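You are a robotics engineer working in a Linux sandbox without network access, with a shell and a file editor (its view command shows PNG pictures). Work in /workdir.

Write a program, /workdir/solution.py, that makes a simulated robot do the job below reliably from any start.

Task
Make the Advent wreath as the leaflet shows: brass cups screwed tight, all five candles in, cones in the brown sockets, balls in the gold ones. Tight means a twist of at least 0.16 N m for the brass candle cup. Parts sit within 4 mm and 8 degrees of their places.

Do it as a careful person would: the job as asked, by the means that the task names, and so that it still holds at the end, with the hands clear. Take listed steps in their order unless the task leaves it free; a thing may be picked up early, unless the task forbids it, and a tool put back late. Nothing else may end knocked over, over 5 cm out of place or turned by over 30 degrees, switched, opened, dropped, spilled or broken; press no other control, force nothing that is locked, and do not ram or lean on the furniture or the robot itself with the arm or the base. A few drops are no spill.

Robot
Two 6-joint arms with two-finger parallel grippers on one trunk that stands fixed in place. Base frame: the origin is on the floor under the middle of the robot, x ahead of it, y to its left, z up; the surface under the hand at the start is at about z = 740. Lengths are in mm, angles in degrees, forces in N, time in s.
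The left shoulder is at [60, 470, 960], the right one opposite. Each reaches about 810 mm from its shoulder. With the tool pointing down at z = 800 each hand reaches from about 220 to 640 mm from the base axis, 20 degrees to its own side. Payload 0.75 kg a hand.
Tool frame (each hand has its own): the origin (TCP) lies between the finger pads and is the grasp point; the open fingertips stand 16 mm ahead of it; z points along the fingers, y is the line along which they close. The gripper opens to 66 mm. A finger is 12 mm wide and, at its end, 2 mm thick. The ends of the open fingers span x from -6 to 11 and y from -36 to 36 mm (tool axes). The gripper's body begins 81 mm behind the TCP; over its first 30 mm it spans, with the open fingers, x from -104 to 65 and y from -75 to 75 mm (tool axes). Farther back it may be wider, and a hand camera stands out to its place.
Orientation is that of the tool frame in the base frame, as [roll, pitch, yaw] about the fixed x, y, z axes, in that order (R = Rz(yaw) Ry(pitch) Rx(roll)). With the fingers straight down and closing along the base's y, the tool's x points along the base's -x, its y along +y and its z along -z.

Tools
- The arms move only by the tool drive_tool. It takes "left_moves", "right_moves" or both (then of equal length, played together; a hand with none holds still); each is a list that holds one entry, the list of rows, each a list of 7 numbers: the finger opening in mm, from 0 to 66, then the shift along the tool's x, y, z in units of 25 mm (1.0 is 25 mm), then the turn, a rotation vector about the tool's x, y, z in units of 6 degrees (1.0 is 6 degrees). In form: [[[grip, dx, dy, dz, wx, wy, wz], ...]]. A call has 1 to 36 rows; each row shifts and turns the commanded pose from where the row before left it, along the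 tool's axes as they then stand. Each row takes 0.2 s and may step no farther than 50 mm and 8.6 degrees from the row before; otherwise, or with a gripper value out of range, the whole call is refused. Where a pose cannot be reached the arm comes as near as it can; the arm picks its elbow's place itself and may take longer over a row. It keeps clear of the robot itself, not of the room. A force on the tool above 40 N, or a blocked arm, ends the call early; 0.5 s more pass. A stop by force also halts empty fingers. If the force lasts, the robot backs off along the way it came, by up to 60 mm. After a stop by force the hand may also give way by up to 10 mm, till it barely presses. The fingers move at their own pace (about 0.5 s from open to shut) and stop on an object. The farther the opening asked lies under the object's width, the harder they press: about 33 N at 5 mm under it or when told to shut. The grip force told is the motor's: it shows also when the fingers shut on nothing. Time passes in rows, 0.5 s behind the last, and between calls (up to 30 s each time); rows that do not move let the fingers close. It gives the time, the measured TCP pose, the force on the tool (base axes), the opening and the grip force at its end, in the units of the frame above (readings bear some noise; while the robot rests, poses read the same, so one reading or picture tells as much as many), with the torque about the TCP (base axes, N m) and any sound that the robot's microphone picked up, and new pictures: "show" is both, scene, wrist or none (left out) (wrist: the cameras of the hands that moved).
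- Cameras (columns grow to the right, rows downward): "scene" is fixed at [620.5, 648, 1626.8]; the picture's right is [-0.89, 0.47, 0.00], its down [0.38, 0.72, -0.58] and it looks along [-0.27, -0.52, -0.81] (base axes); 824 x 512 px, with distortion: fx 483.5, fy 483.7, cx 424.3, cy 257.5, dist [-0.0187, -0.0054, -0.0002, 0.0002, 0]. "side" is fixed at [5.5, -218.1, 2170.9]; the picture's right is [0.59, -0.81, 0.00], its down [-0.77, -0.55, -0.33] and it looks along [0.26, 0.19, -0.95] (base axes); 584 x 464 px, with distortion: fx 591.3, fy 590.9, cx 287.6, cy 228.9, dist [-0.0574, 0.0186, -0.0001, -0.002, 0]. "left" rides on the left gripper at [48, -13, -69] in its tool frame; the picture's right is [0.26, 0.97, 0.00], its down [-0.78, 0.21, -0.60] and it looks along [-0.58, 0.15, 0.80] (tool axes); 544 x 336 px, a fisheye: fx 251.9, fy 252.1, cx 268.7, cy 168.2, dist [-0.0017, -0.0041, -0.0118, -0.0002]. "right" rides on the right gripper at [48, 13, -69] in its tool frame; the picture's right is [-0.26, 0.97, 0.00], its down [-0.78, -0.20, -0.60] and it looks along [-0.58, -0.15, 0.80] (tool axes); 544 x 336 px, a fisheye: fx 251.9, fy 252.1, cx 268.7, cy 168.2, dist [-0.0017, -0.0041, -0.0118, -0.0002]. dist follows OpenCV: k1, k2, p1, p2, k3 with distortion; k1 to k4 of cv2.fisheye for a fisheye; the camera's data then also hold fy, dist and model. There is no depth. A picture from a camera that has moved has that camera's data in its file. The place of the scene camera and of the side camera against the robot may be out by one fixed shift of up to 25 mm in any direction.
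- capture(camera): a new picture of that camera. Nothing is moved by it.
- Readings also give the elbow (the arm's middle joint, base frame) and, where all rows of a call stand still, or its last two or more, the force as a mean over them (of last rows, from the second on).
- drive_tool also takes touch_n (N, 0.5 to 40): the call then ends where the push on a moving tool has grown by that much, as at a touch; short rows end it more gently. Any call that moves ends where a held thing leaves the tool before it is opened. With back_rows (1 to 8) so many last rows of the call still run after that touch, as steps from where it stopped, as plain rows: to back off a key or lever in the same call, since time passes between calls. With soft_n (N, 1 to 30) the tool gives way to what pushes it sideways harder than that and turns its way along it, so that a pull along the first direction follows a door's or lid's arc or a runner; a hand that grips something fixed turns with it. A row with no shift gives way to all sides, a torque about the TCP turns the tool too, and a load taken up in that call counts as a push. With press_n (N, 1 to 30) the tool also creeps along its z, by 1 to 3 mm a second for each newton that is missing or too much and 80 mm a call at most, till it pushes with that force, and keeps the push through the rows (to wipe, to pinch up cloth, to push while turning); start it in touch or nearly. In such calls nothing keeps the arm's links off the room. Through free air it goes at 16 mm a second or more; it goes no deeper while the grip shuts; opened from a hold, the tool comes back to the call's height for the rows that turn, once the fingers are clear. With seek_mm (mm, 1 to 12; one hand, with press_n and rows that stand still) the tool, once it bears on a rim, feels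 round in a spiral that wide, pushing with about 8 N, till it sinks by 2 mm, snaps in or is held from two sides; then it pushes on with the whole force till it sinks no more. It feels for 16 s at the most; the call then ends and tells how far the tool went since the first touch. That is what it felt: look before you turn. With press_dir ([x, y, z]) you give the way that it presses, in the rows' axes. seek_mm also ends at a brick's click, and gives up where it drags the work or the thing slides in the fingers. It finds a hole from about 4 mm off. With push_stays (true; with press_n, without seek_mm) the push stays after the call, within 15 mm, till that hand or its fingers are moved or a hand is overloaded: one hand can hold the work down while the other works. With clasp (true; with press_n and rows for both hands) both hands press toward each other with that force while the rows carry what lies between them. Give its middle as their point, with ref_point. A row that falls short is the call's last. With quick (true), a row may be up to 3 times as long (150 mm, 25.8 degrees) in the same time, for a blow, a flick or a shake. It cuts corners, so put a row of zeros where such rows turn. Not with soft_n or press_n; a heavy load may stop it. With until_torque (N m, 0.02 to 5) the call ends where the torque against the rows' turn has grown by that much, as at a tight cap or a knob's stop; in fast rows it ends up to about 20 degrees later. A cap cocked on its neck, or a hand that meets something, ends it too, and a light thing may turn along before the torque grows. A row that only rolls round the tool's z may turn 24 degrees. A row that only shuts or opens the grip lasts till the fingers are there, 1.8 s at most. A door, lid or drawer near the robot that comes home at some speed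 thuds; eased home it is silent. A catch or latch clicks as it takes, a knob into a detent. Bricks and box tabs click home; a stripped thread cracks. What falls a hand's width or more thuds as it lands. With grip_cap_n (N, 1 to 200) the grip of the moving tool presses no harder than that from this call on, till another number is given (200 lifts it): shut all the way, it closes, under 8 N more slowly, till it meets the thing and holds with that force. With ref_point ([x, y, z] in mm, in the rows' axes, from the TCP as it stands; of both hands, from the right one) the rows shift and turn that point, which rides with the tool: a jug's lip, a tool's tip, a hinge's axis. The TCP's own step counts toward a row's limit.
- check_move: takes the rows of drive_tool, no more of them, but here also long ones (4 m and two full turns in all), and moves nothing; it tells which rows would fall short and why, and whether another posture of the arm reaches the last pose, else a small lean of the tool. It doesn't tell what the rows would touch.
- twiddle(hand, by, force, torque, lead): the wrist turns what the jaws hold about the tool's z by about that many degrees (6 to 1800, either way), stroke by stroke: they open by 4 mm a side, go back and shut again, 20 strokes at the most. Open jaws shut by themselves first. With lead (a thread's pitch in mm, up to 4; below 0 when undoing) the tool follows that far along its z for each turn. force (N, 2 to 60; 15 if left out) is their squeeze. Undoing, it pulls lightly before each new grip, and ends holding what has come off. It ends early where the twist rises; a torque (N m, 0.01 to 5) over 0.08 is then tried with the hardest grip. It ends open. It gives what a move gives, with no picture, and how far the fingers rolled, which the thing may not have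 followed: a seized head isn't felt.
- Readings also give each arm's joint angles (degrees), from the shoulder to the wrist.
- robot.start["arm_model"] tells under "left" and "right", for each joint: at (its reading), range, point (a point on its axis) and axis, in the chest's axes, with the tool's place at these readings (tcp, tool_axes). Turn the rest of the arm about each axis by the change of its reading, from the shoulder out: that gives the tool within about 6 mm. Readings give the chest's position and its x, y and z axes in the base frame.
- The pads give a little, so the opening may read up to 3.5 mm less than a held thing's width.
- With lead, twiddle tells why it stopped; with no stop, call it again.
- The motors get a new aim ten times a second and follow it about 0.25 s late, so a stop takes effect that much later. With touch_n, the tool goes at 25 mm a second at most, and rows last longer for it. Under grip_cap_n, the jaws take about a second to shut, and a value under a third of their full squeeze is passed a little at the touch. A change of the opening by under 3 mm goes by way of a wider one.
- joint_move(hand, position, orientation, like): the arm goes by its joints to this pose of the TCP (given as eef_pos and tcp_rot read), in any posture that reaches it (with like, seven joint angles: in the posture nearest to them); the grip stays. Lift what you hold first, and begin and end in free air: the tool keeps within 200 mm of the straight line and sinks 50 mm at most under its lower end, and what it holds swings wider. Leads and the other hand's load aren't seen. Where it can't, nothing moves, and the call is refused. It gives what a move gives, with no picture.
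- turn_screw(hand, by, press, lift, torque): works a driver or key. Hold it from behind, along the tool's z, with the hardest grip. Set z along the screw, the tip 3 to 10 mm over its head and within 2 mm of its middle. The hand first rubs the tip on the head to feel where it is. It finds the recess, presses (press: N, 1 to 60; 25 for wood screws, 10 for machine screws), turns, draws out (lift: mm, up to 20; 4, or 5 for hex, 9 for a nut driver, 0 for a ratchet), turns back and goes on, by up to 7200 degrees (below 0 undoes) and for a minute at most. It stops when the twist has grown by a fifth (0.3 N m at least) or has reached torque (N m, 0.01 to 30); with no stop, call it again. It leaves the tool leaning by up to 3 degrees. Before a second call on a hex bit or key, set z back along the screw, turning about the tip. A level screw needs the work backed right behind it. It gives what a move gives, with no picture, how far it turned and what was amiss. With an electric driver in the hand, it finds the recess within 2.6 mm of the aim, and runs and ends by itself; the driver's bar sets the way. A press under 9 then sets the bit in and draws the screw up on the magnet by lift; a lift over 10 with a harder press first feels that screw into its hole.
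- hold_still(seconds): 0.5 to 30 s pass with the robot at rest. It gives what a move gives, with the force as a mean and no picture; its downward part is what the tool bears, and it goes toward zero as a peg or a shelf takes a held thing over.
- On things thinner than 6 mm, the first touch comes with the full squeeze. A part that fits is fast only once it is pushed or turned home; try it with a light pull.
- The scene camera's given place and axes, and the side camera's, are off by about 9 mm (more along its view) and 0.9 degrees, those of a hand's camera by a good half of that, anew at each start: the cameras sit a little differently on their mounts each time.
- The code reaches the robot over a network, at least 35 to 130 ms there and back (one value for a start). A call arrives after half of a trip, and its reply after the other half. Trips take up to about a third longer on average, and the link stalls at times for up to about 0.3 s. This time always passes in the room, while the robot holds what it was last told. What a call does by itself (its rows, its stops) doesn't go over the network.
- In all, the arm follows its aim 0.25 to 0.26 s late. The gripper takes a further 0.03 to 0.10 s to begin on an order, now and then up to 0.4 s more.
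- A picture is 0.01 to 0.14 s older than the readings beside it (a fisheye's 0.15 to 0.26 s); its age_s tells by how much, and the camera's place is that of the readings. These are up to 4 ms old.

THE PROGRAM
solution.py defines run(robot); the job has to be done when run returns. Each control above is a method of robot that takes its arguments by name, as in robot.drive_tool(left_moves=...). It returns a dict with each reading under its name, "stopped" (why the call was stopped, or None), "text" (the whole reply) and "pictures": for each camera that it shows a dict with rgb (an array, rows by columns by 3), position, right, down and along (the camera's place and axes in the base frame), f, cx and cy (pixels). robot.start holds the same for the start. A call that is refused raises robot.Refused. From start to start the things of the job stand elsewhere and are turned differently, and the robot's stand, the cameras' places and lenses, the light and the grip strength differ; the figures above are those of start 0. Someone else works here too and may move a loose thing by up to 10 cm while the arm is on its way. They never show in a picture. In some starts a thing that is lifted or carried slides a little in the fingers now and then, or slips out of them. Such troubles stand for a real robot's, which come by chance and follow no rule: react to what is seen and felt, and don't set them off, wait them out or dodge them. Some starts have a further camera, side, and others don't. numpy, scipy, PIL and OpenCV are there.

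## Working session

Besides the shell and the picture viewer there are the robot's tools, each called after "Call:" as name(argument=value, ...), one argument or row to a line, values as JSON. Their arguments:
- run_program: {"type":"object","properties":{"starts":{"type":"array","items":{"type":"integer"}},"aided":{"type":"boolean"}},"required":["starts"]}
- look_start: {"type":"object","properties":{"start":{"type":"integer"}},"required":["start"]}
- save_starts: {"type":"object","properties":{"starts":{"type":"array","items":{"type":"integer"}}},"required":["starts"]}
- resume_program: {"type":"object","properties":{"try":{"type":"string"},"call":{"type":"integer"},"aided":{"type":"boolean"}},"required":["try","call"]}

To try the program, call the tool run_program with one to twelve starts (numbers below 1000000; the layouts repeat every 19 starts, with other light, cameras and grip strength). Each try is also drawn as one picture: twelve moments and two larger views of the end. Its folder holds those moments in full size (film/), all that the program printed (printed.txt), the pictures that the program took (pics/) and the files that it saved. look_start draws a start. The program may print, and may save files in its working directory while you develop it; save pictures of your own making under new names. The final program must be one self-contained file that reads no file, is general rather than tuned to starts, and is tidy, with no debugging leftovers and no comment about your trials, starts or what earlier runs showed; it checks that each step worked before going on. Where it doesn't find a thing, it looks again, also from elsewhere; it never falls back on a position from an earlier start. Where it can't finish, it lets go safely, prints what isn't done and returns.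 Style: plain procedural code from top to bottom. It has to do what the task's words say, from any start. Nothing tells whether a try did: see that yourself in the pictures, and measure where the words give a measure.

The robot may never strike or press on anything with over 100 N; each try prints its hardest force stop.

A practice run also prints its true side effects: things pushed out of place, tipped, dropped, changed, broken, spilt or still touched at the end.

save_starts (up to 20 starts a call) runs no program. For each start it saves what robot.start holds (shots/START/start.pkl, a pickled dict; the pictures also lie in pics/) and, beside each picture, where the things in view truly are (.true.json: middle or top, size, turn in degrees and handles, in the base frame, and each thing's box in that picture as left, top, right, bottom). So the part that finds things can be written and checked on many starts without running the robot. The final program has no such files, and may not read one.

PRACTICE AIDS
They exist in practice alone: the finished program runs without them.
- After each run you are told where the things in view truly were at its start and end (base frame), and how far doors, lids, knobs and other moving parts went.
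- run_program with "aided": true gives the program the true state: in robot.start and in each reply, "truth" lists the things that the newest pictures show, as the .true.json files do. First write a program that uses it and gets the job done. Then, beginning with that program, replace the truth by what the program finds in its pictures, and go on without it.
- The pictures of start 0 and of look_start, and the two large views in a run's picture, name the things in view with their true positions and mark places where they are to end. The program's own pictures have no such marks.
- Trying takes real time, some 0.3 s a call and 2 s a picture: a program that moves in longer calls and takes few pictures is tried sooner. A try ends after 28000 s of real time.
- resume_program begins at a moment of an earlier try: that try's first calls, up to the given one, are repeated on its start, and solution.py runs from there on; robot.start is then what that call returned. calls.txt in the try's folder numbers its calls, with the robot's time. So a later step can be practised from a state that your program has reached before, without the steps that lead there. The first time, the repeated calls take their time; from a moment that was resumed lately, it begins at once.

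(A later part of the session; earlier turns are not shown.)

```bash
sed -n 1,560p /workdir/solution.py
```

```text
"""Assemble the Advent wreath in the leaflet's order: cups, pillar, cones, balls, red candles.

Lengths are in mm. Each arm first calibrates itself and its camera against the ring;
after that every grasp and insertion is aimed by fitting outlines in the wrist pictures.
"""
import cv2
import numpy as np
from scipy.optimize import least_squares
from scipy.spatial.distance import cdist
from scipy.spatial.transform import Rotation

# ---------------------------------------------------------------- geometry

TABLE = 740.0
# The robot's platform, and the half width and the top of each arm's foot on it.
PLATFORM_EDGE, PLATFORM_TOP = 181.0, 835.0
FOOT_SIZE, FOOT_TOP = 76.0, 985.0
UP = np.array([0.0, 0.0, 1.0])
SIDE = {"left": 1.0, "right": -1.0}
OTHER = {"left": "right", "right": "left"}
UPPER_ARM, ELBOW_STEP, FOREARM, HAND_LENGTH = 300.0, 59.55, 300.0, 199.8
JOINT_LOW = np.radians([-170, -100, 24, -170, -100, -170])
JOINT_HIGH = np.radians([170, 67, 172, 170, 122, 170])
OPEN = 66.0

ARM = {}      # per hand: readings, command, calibration, what it holds
WORLD = {}    # the robot and all that is known about the table


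class Trouble(Exception):
    """A step did not work; the caller may look again and retry."""


def unit(v):
    return v / (np.linalg.norm(v, axis=-1, keepdims=True) + 1e-12)


def rot_y(a):
    c, s = np.cos(a), np.sin(a)
    return np.array([[c, 0, s], [0, 1, 0], [-s, 0, c]])


def rot_z(a):
    c, s = np.cos(a), np.sin(a)
    return np.array([[c, -s, 0], [s, c, 0], [0, 0, 1]])


def from_vector(v):
    return cv2.Rodrigues(np.asarray(v, float))[0]


def to_vector(R):
    return Rotation.from_matrix(R).as_rotvec()


def pointing(yaw, pitch=0.0):
    """Tool axes: fingers down, leaning forward by pitch toward the direction yaw (degrees)."""
    return rot_z(np.radians(yaw)) @ rot_y(np.radians(180.0 - pitch))


def shoulder(hand):
    return np.array([60.0, 470.0 * SIDE[hand], 960.0])


def bearing(hand, point):
    d = np.asarray(point, float)[:2] - shoulder(hand)[:2]
    return np.degrees(np.arctan2(d[1], d[0]))


def chain(hand, q):
    """Tool place and axes, and each joint's place and axis."""
    R1 = rot_z(q[0])
    R2 = R1 @ rot_y(q[1])
    R3 = R2 @ rot_y(q[2])
    R4 = R3 @ rot_z(q[3])
    R5 = R4 @ rot_y(q[4])
    R6 = R5 @ rot_z(q[5])
    base = shoulder(hand)
    elbow = base + R2 @ [ELBOW_STEP, 0, UPPER_ARM]
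    wrist = elbow + FOREARM * R3[:, 2]
    places = np.array([base, base, elbow, wrist, wrist, wrist])
    axes = np.array([UP, R2[:, 1], R3[:, 1], R4[:, 2], R5[:, 1], R6[:, 2]])
    return wrist + HAND_LENGTH * R6[:, 2], R6, places, axes


def forward(hand, q):
    return chain(hand, q)[:2]


def jacobian(hand, q, point=None):
    p, _, places, axes = chain(hand, q)
    return np.vstack([np.cross(axes, (p if point is None else point) - places).T, axes.T])


def inverse(hand, p, R):
    """Joint angles for a tool pose (elbow up, wrist bent down), or None if out of reach."""
    w = p - HAND_LENGTH * R[:, 2] - shoulder(hand)
    reach = np.hypot(w[0], w[1])
    link, step = np.hypot(ELBOW_STEP, UPPER_ARM), np.arctan2(ELBOW_STEP, UPPER_ARM)
    cosine = (w @ w - link ** 2 - FOREARM ** 2) / (2 * link * FOREARM)
    if abs(cosine) > 1:
        return None
    bend = np.arccos(cosine)
    waist = np.arctan2(w[1], w[0])
    lean = np.arctan2(reach, w[2]) - np.arctan2(FOREARM * np.sin(bend), link + FOREARM * np.cos(bend)) - step
    M = (rot_z(waist) @ rot_y(lean + bend + step)).T @ R
    return np.array([waist, lean, bend + step, np.arctan2(M[1, 2], M[0, 2]),
                     np.arccos(np.clip(M[2, 2], -1, 1)), np.arctan2(M[2, 1], -M[2, 0])])


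def joints_for(hand, p, R):
    """The motor angles that truly put the tool at this pose, or None if the arm cannot."""
    q = inverse(hand, np.asarray(p, float), R)
    if q is None:
        return None
    q = q - ARM[hand]["offset"]
    return q if np.all(q > JOINT_LOW) and np.all(q < JOINT_HIGH) else None


# ---------------------------------------------------------------- motion

# Friction: a moving joint comes to rest this far behind its aim.
LAG = np.radians([0.32, 0.66, 0.48, 0.10, 0.12, 0.25])


def read_pose(reply, hand):
    return (np.array(reply[hand + "_eef_pos"], float),
            Rotation.from_euler("xyz", reply[hand + "_tcp_rot"], degrees=True).as_matrix())


def note(reply):
    """Take over a reply's readings; the finely read tool pose sharpens the joint angles."""
    for hand, arm in ARM.items():
        if hand + "_eef_pos" not in reply:
            continue
        s = -SIDE[hand]
        q = np.radians(np.array(reply[hand + "_joint angles"], float)[[0, 1, 3, 4, 5, 6]]) * [s, 1, 1, s, 1, s]
        p, R = read_pose(reply, hand)
        p0, R0 = forward(hand, q)
        weight = np.array([10.0] * 3 + [1200.0] * 3)
        J = jacobian(hand, q) * weight[:, None]
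        error = np.r_[p - p0, to_vector(R @ R0.T)] * weight
        arm["q"] = q + np.linalg.solve(J.T @ J + 600.0 ** 2 * np.eye(6), J.T @ error)
        arm["p"], arm["R"] = forward(hand, arm["q"] + arm["offset"])
        arm["readings"] = list(reply[hand + "_joint angles"])
        arm["width"] = reply[hand + "_grip_width"]
        arm["squeeze"] = reply[hand + "_gripper_force"]
        arm["wrench"] = np.r_[reply[hand + "_ft_force"], reply[hand + "_wrist_torque"]]
    return reply


def droop(hand, q):
    """How far each joint settles beyond its command: the arm's weight, and a part learned on the way."""
    elbow, wrist = (chain(hand, q)[2][2:4] - shoulder(hand)) @ radial(q[0])
    return np.radians([0, (wrist + 0.6 * elbow) / 485, (wrist - elbow) / 540, 0, 0.07, 0]) + ARM[hand]["bias"]


def play(hand, rows, options):
    try:
        return note(WORLD["robot"].drive_tool(**{hand + "_moves": [rows]}, **options))
    except WORLD["robot"].Refused as refusal:
        ARM[hand].update(command=ARM[hand]["q"].copy(), adrift=True)
        raise Trouble("a move was refused: %s" % refusal)


def drive(hand, aims, grip=None, rest=0, **options):
    """Play a list of joint aims as rows of the drive tool; returns why it stopped early, or None."""
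    arm = ARM[hand]
    if grip is not None:
        arm["grip"] = float(np.clip(grip, 0, OPEN))
    p0, R0 = forward(hand, arm["command"])
    rows = []
    for q in aims:
        arm["command"] = q - droop(hand, q)
        p1, R1 = forward(hand, arm["command"])
        turn = to_vector(R0.T @ R1)
        n = int(max(np.linalg.norm(p1 - p0) / 45, np.degrees(np.linalg.norm(turn)) / 8)) + 1
        for k in range(n):
            shift = (R0 @ from_vector(turn * k / n)).T @ (p1 - p0) / n
            rows.append([arm["grip"], *(shift / 25).tolist(), *(np.degrees(turn) / n / 6).tolist()])
        p0, R0 = p1, R1
    rows += [[arm["grip"], 0, 0, 0, 0, 0, 0]] * rest
    for first in range(0, len(rows), 36):
        reply = play(hand, rows[first:first + 36], options)
        if reply["stopped"] or "out of reach" in reply["text"]:
            arm.update(command=arm["q"].copy(), adrift=True)
            if arm["held"] and "left the tool" in reply["text"]:
                arm["held"] = None
                raise Trouble("a part slipped out of the %s hand" % hand)
            return reply["stopped"] or "out of reach"
    return None


def anchor(hand):
    """In free air, give the arm an absolute command where it is, so that later rows start from a known one."""
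    arm = ARM[hand]
    command = arm["q"] - droop(hand, arm["q"])
    p, R = forward(hand, command)
    try:
        note(WORLD["robot"].joint_move(hand=hand, position=p.tolist(), like=arm["readings"],
                                       orientation=Rotation.from_matrix(R).as_euler("xyz", degrees=True).tolist()))
        arm.update(command=command, adrift=False)
    except WORLD["robot"].Refused:
        pass


def follow(hand, path, grip=None, **options):
    """Move the joints through these angles, leading each by its friction lag."""
    arm = ARM[hand]
    aims, lead, last, run = [], np.zeros(6), arm["q"], np.zeros(6)
    for q in path:
        moving = np.abs(q - last) > np.radians(0.06)
        run = np.where(moving, run * (run * (q - last) > 0) + q - last, run)
        lead, last = np.sign(run) * LAG, np.where(moving, q, last)
        aims.append(q + lead)
    stopped = drive(hand, aims, grip, **options)
    if path and not stopped:
        arm["bias"] += 0.2 * np.clip(arm["q"] - path[-1], -0.01, 0.01) * (np.abs(run) > np.radians(1.5)) * (not arm["adrift"])
    return stopped


def reachable(hand, p, R):
    q = joints_for(hand, p, R)
    if q is None:
        raise Trouble("the %s hand cannot reach %s" % (hand, np.round(p)))
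    return q


def here(hand):
    return ARM[hand]["p"].copy(), ARM[hand]["R"].copy()


def move(hand, p, R, step=30.0):
    """Take the tool along a straight line to a pose."""
    p0, R0 = here(hand)
    turn = to_vector(R0.T @ R)
    n = int(max(np.linalg.norm(p - p0) / step, np.degrees(np.linalg.norm(turn)) / 6)) + 1
    return follow(hand, [reachable(hand, p0 + (p - p0) * s, R0 @ from_vector(turn * s)) for s in np.arange(1, n + 1) / n])


def tip_at(hand, tip):
    return ARM[hand]["p"] + ARM[hand]["R"] @ tip


def nudge(hand, tip, target, height=1.0, step=6.0, push=0.0):
    """A slow, short move of a point of the tool, the shoulder pushing so many mm further down.
    Waist and elbow stick and slip, so they are left at rest."""
    arm = ARM[hand]
    start = tip_at(hand, tip)
    free = [1, 3, 4] if abs(target[2] - start[2]) > height else [3, 4]
    n = int(np.linalg.norm(target - start) / step) + 1
    q, aims = arm["q"].copy(), []
    for k in range(1, n + 1):
        for _ in range(2):
            p, R = forward(hand, q + arm["offset"])
            J = jacobian(hand, q + arm["offset"], p + R @ tip)[:len(free), free]
            miss = start + (target - start) * k / n - p - R @ tip
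            q[free] += np.linalg.solve(J.T @ J + 100 * np.eye(len(free)), J.T @ miss[:len(free)])
        aims.append(q + np.sign(q - arm["q"]) * LAG)
    aims[-1][1] += push / np.linalg.norm((start - shoulder(hand))[:2])
    return drive(hand, aims)


def settle(hand, tip, target, across=1.0, height=1.5, tries=4):
    """Nudge until that point of the tool has arrived."""
    for _ in range(tries):
        miss = target - tip_at(hand, tip)
        if np.hypot(miss[0], miss[1]) < across and abs(miss[2]) < height:
            return
        if np.hypot(miss[0], miss[1]) > 4.5:
            move(hand, ARM[hand]["p"] + miss, ARM[hand]["R"], step=10)
        else:
            nudge(hand, tip, target, height)


def set_grip(hand, width):
    return drive(hand, [], width, rest=1)


def roll(hand, degrees, per_row, **options):
    """Turn the wrist alone, clockwise as the hand sees it; returns why it stopped early, or None."""
    arm = ARM[hand]
    n = int(abs(degrees) / per_row) + 1
    reply = play(hand, [[arm["grip"], 0, 0, 0, 0, 0, degrees / n / 6]] * n, options)
    arm["command"] = arm["command"] + np.radians([0, 0, 0, 0, 0, degrees])
    if reply["stopped"]:
        arm.update(command=arm["q"].copy(), adrift=True)
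    return reply["stopped"]


def between(hand, q0, q1):
    """Joint angles evenly from one posture to another, in steps of about one drive row."""
    (p0, _), (p1, _) = forward(hand, q0), forward(hand, q1)
    n = int(max(np.linalg.norm(p1 - p0) / 36, np.degrees(np.abs(q1 - q0).max()) / 6)) + 1
    return [q0 + (q1 - q0) * k / n for k in range(1, n + 1)]


def swing(hand, p, R):
    """Go straight in joint space to a pose; only for use above everything on the table."""
    goal = joints_for(hand, p, R)
    if goal is None or follow(hand, between(hand, ARM[hand]["q"], goal)):
        raise Trouble("the %s hand did not get to %s" % (hand, np.round(p)))


def parking(hand):
    return np.array([250.0, 400 * SIDE[hand], 1030]), pointing(-20 * SIDE[hand])


# ---------------------------------------------------------------- pictures

# Corners of one finger: tool x, distance outward from its pad, tool z.
FINGER = np.array([(9, 0, 17.5), (-0.5, 0, 17), (9, 2, 17), (-0.5, 2, 17), (-15, 0, -45), (22, 0, -45),
                   (20, 16, -28), (-12, 16, -28), (22, 40, -45), (-20, 40, -45), (-22, 0, -80), (25, 0, -80),
                   (25, 42, -80), (-22, 42, -80)], float)


def project(view, points):
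    """Fisheye pixel positions of points in the base frame."""
    Q = (np.asarray(points, float) - view["c"]) @ view["R"]
    r = np.hypot(Q[..., 0], Q[..., 1]) + 1e-9
    angle = np.arctan2(r, Q[..., 2])
    a2, d = np.minimum(angle, 1.35) ** 2, view["dist"]
    s = angle * (1 + a2 * (d[0] + a2 * (d[1] + a2 * (d[2] + a2 * d[3])))) / r
    return np.stack([view["cx"] + view["f"] * Q[..., 0] * s, view["cy"] + view["fy"] * Q[..., 1] * s], -1)


def sample(image, uv, border=cv2.BORDER_CONSTANT):
    uv = np.asarray(uv, np.float32)
    return cv2.remap(image, uv[..., 0], uv[..., 1], cv2.INTER_LINEAR, borderMode=border)


def ramp(x, low, high):
    return np.clip((x - low) / (high - low), 0, 1)


def table_colour(rgb):
    """The wood's colour in this camera, as a reference for white balance and brightness."""
    x = rgb[::3, ::3].reshape(-1, 3).astype(float) + 1
    warm, yellow = np.log(x[:, 0] / x[:, 1]), np.log(x[:, 1] / x[:, 2])
    wood = (x[:, 1] > 60) & (warm > -0.03) & (warm < 0.4) & (yellow > 0.13) & (yellow < 0.6)
    return np.median(x[wood], 0) if wood.sum() > 100 else np.array([170.0, 148.0, 115.0])


def colour_maps(rgb, wood):
    """How much each pixel looks like each material, from 0 to 1."""
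    x = cv2.GaussianBlur(rgb.astype(np.float32), (0, 0), 0.7) / np.float32(wood) + 0.05
    warm, yellow, light = np.log(x[..., 0] / x[..., 1]), np.log(x[..., 1] / x[..., 2]), x.mean(2)
    gold = ramp(yellow, 0.1, 0.45) * ramp(warm, -0.2, -0.05) * ramp(warm, 0.7, 0.45)
    green = ramp(warm, -0.12, -0.3)
    return {"gold": gold,
            "shiny": np.maximum(gold, ramp(light, 0.5, 0.9) * ramp(warm, -0.3, -0.15)),
            "brown": ramp(warm, -0.12, 0.18),
            "green": green * ramp(light, 0.9, 0.6),
            "stem": np.maximum(ramp(light, 0.5, 0.25) * ramp(warm, 0.0, -0.12), green),
            "cone": ramp(warm - 0.3 * (light - 0.35), 0.03, 0.14) * ramp(yellow, 0.55, 0.35) * ramp(warm, 0.7, 0.5),
            "red": ramp(warm, 0.45, 0.8),
            "rose": ramp(warm - 0.6 * yellow, 0.04, 0.22),
            "timber": ramp(warm, 0.06, 0.13) * ramp(warm, 0.6, 0.45) * ramp(yellow, 0.45, 0.3) * ramp(light, 0.45, 0.6),
            "wax": ramp(warm + yellow, 0.08, -0.2) * ramp(light, 0.3, 0.5) * ramp(warm, -0.3, -0.2),
            "card": ramp(yellow, -0.05, -0.13) * ramp(light, 0.35, 0.55)}


def paint(view, mask, points, value, grow=0):
    """Fill the picture of the convex hull of these points."""
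    pairs = points[:, None] + (points[None] - points[:, None]) * np.linspace(0, 0.5, 5)[:, None, None, None]
    uv = project(view, pairs.reshape(-1, 3) if len(points) < 20 else points)
    hull = cv2.convexHull(np.clip(uv, -2000, 2000).round().astype(np.int32))
    cv2.fillConvexPoly(mask, hull, float(value))
    if grow:
        cv2.polylines(mask, [hull], True, float(value), 2 * grow)


def place_camera(view):
    """Set the camera's true pose, and what the fingers hide, from the arm's calibration."""
    arm = ARM[view["hand"]]
    view["tool"] = p, R = forward(view["hand"], view["q"] + arm["offset"])
    view["c"], view["R"] = p + R @ arm["camera"][0], R @ arm["camera"][1]
    rows, columns = view["image"].shape[:2]
    free = np.zeros((rows, columns), np.uint8)
    cv2.circle(free, (columns // 2, rows // 2), columns // 2 - 12, 1, -1)
    free[:3] = free[-3:] = 0
    for side in (1, -1):
        corners = FINGER * [1, side, 1] + [0, side * view["width"] / 2, 0]
        for part in (corners[:8], corners[4:]):
            paint(view, free, p + part @ R.T, 0, grow=2)
    view["free"] = free
    return view


def make_view(hand, picture, q, width):
    view = {key: picture[key] for key in ("f", "fy", "cx", "cy", "dist")}
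    view.update(hand=hand, q=q.copy(), width=width, image=picture["rgb"].astype(np.float32),
                maps=colour_maps(picture["rgb"], ARM[hand]["wood"]))
    return place_camera(view)


def look(hand):
    """A picture from the resting hand."""
    arm = ARM[hand]
    drive(hand, [arm["q"]], rest=1)
    picture = WORLD["robot"].capture(camera=hand)["pictures"][hand]
    arm["view"] = make_view(hand, picture, arm["q"], arm["width"])
    return arm["view"]


# ---------------------------------------------------------------- outline fitting

def radial(a):
    return np.stack([np.cos(a), np.sin(a), 0 * a], -1)


def oriented(points, tangents, normals, eye):
    """For edge points, the outward directions square to both the edge and the line of sight."""
    outward = unit(np.cross(points - eye, tangents))
    return points, outward * np.sign((outward * normals).sum(1))[:, None]


def silhouette(profile, eye, step):
    """Outline of a body of revolution; its profile lists (radius, height) from the bottom up."""
    profile = np.array(profile, float)
    away, toward = np.hypot(eye[0], eye[1]) + 1e-6, np.arctan2(eye[1], eye[0])
    d = np.diff(profile, axis=0)
    length = np.hypot(d[:, 0], d[:, 1])
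    out, up = d[:, 1] / length, -d[:, 0] / length
    points, tangents, normals = [], [], []
    for i in range(len(d)):
        if abs(out[i]) > 1e-6:
            n = max(1, round(length[i] / step))
            r, z = (profile[i] + np.outer((np.arange(n) + 0.5) / n, d[i])).T
            cosine = (r - up[i] / out[i] * (eye[2] - z)) / away
            seen = np.abs(cosine) < 1
            for side in (1, -1):
                e = radial(toward + side * np.arccos(cosine[seen]))
                points.append(e * r[seen, None] + np.outer(z[seen], UP))
                tangents.append(e * d[i, 0] + d[i, 1] * UP)
                normals.append(e * out[i] + up[i] * UP)
        if i and d[i - 1, 0] * d[i, 1] > d[i - 1, 1] * d[i, 0]:
            r, z = profile[i]
            n = max(8, int(2 * np.pi * r / step))
            a = (np.arange(n) + 0.5) * 2 * np.pi / n
            facing = [out[k] * (away * np.cos(a) - r) + up[k] * (eye[2] - z) for k in (i - 1, i)]
            e = radial(a[facing[0] * facing[1] < 0] + toward)
            points.append(e * r + z * UP)
            tangents.append(np.cross(UP, e))
            normals.append(e * (out[i] + out[i - 1]) + (up[i] + up[i - 1]) * UP)
    P, M = oriented(np.concatenate(points), np.concatenate(tangents), np.concatenate(normals), eye)
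    outer = ~pierces(profile, eye, P + 0.3 * M)
    return P[outer], M[outer]


def pierces(profile, eye, points):
    """Whether the sight lines through these points meet the body of revolution."""
    profile = np.array(profile, float)
    slices = np.concatenate([profile[:-1] + np.diff(profile, axis=0) * s for s in (0, 0.25, 0.5, 0.75)])
    ray = points - eye
    reach = (slices[:, 1] - eye[2]) / np.where(np.abs(ray[:, 2:]) < 1e-6, 1e-6, ray[:, 2:])
    return ((np.hypot(eye[0] + reach * ray[:, :1], eye[1] + reach * ray[:, 1:2]) < slices[:, 0]) & (reach > 0)).any(1)


def circle(radius, z, eye, step):
    n = max(8, int(2 * np.pi * radius / step))
    e = radial(np.arange(n) * 2 * np.pi / n)
    return oriented(e * radius + z * UP, np.cross(UP, e), e, eye)


def tube(radius, bottom, top):
    return [(0, bottom), (radius, bottom), (radius, top), (0, top)]


def find_edges(view, material, uv, normal, span):
    """Along each normal: where the material ends (pixels from uv), and how clearly; "any" takes any contrast."""
    t = np.arange(-span - 3, span + 3.01, 0.5)
    grid = uv[:, None] + normal[:, None] * t[:, None]
    colour = sample(view["image"], grid, cv2.BORDER_REPLICATE)
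    values = np.log(colour + 12) if material == "any" else \
        sample(view["maps"][material], grid, cv2.BORDER_REPLICATE)[..., None]
    total = np.pad(np.cumsum(values, 1), ((0, 0), (1, 0), (0, 0)))
    i = np.arange(6, len(t) - 6)
    drop = (total[:, i] - total[:, i - 5] - total[:, i + 6] + total[:, i + 1]) / 5
    drop = np.linalg.norm(drop, axis=2) / (np.linalg.norm(drop, axis=2) + 0.15) if material == "any" else drop[..., 0]
    rows = np.arange(len(uv))
    best = np.argmax(drop * (1 - 0.3 * (t[i] / span) ** 2), 1)
    window = colour[rows[:, None], best[:, None] + np.arange(13)]
    contrast = window[:, -3:].mean(1) - window[:, :3].mean(1)
    slope = np.maximum(0, (np.diff(window, axis=1) * contrast[:, None]).sum(2)) ** 2 + 1e-6
    return t[best + 6] + (slope * (np.arange(12) - 5.5) / 2).sum(1) / slope.sum(1), drop[rows, best]


def match_edges(view, edges, p, R, span):
    """Per visible edge point: its miss in pixels, its weight and the miss's rate with the pose."""
    parts = [e for e in edges((view["c"] - p) @ R) if len(e[0])]
    P = p + np.concatenate([e[0] for e in parts]) @ R.T
    M = np.concatenate([e[1] for e in parts]) @ R.T
    material = np.concatenate([[e[2]] * len(e[0]) for e in parts])
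    label = np.concatenate([[e[3]] * len(e[0]) for e in parts])
    uv = project(view, P)
    seen = sample(view["free"], uv[None])[0] > 0
    if view["c"][0] < PLATFORM_EDGE:
        x, _, z = view["c"]
        seen &= (P[:, 0] - x) * (z - PLATFORM_TOP) > (z - P[:, 2]) * (PLATFORM_EDGE - x)
    if "depth" in view:
        seen &= sample(view["depth"], uv[None].round())[0] > np.linalg.norm(P - view["c"], axis=1)
    P, M, material, label, uv = P[seen], M[seen], material[seen], label[seen], uv[seen]
    along = unit(project(view, P + 0.1 * unit(np.cross(M, P - view["c"]))) - uv)
    rate = (project(view, P + 0.1 * M) - uv) / 0.1
    rate -= along * (rate * along).sum(1)[:, None]
    miss, clear = np.zeros(len(P)), np.zeros(len(P))
    for name in set(material):
        m = material == name
        miss[m], clear[m] = find_edges(view, name, uv[m], unit(rate[m]), span)
    J = np.hstack([M, np.cross(P - p, M)]) * np.linalg.norm(rate, axis=1)[:, None]
    return miss, ramp(clear, 0.15, 0.45), J, label, uv


def doubt(place, turn):
    """Information matrix of a pose known to so many mm and degrees, per axis."""
    return np.diag(1 / np.r_[np.ones(3) * place, np.radians(np.ones(3) * turn)] ** 2)


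def fit(views, edges, p, R, prior, spans=(10, 6, 4, 3), slack=1.0, centre=None):
    """Move a body until its edges lie on those in the pictures; slack is the model's roughness in pixels."""
    p0, R0 = (p, R) if centre is None else centre
    for span in spans:
        miss, weight, J, label, uv = [np.concatenate(x) for x in zip(*[match_edges(v, edges, p, R, span) for v in views])]
        x, x0 = np.zeros(6), np.r_[p - p0, to_vector(R @ R0.T)]
        for k in range(5):
            scale = max(0.6 * slack, span / (2 + k))
            w = weight / (1 + ((miss - J @ x) / scale) ** 2) ** 2 / scale ** 2 / 4
            information = J.T @ (J * w[:, None])
            x = np.linalg.solve(information + prior, J.T @ (w * miss) - prior @ x0)
        p, R = p + x[:3], from_vector(x[3:]) @ R
    good = (np.abs(miss - J @ x) < 1.3 * slack) & (weight > 0.3)
    return {"p": p, "R": R, "good": good, "count": int(good.sum()), "share": good.sum() / (len(good) + 1),
            "label": label, "uv": uv, "information": information,
            "spread": np.sqrt(np.diag(np.linalg.inv(information + prior)))}


# ---------------------------------------------------------------- the ring

# Twelve places round the ring, 30 degrees apart: brown socket, gold socket, stud, and so on.
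RING_RADIUS, SOCKET_TOP, WASHER_TOP = 122.0, 38.0, 21.5
PLACES = RING_RADIUS * radial(np.radians(30.0 * np.arange(12) - 15))
CENTRE = 12
# Half the width of the ring's band, with its fir and without.
FIR_BAND, BARE_BAND = 36.0, 27.0
SOCKET, DISH = tube(7.4, 19.7, SOCKET_TOP), tube(30.8, 7.4, 22.4)


def spot(place, height):
    """The point at this height above the table over a place of the ring."""
    p, R = WORLD["ring"]
    return np.r_[p[:2], TABLE + height] + (0 if place == CENTRE else R @ PLACES[place])


def mounted(kind):
    """The parts of this kind on the ring, by place."""
    return {t["place"]: t for t in WORLD["things"] if t["kind"] == kind and t["place"] is not None}


def set_ring(p, R):
```

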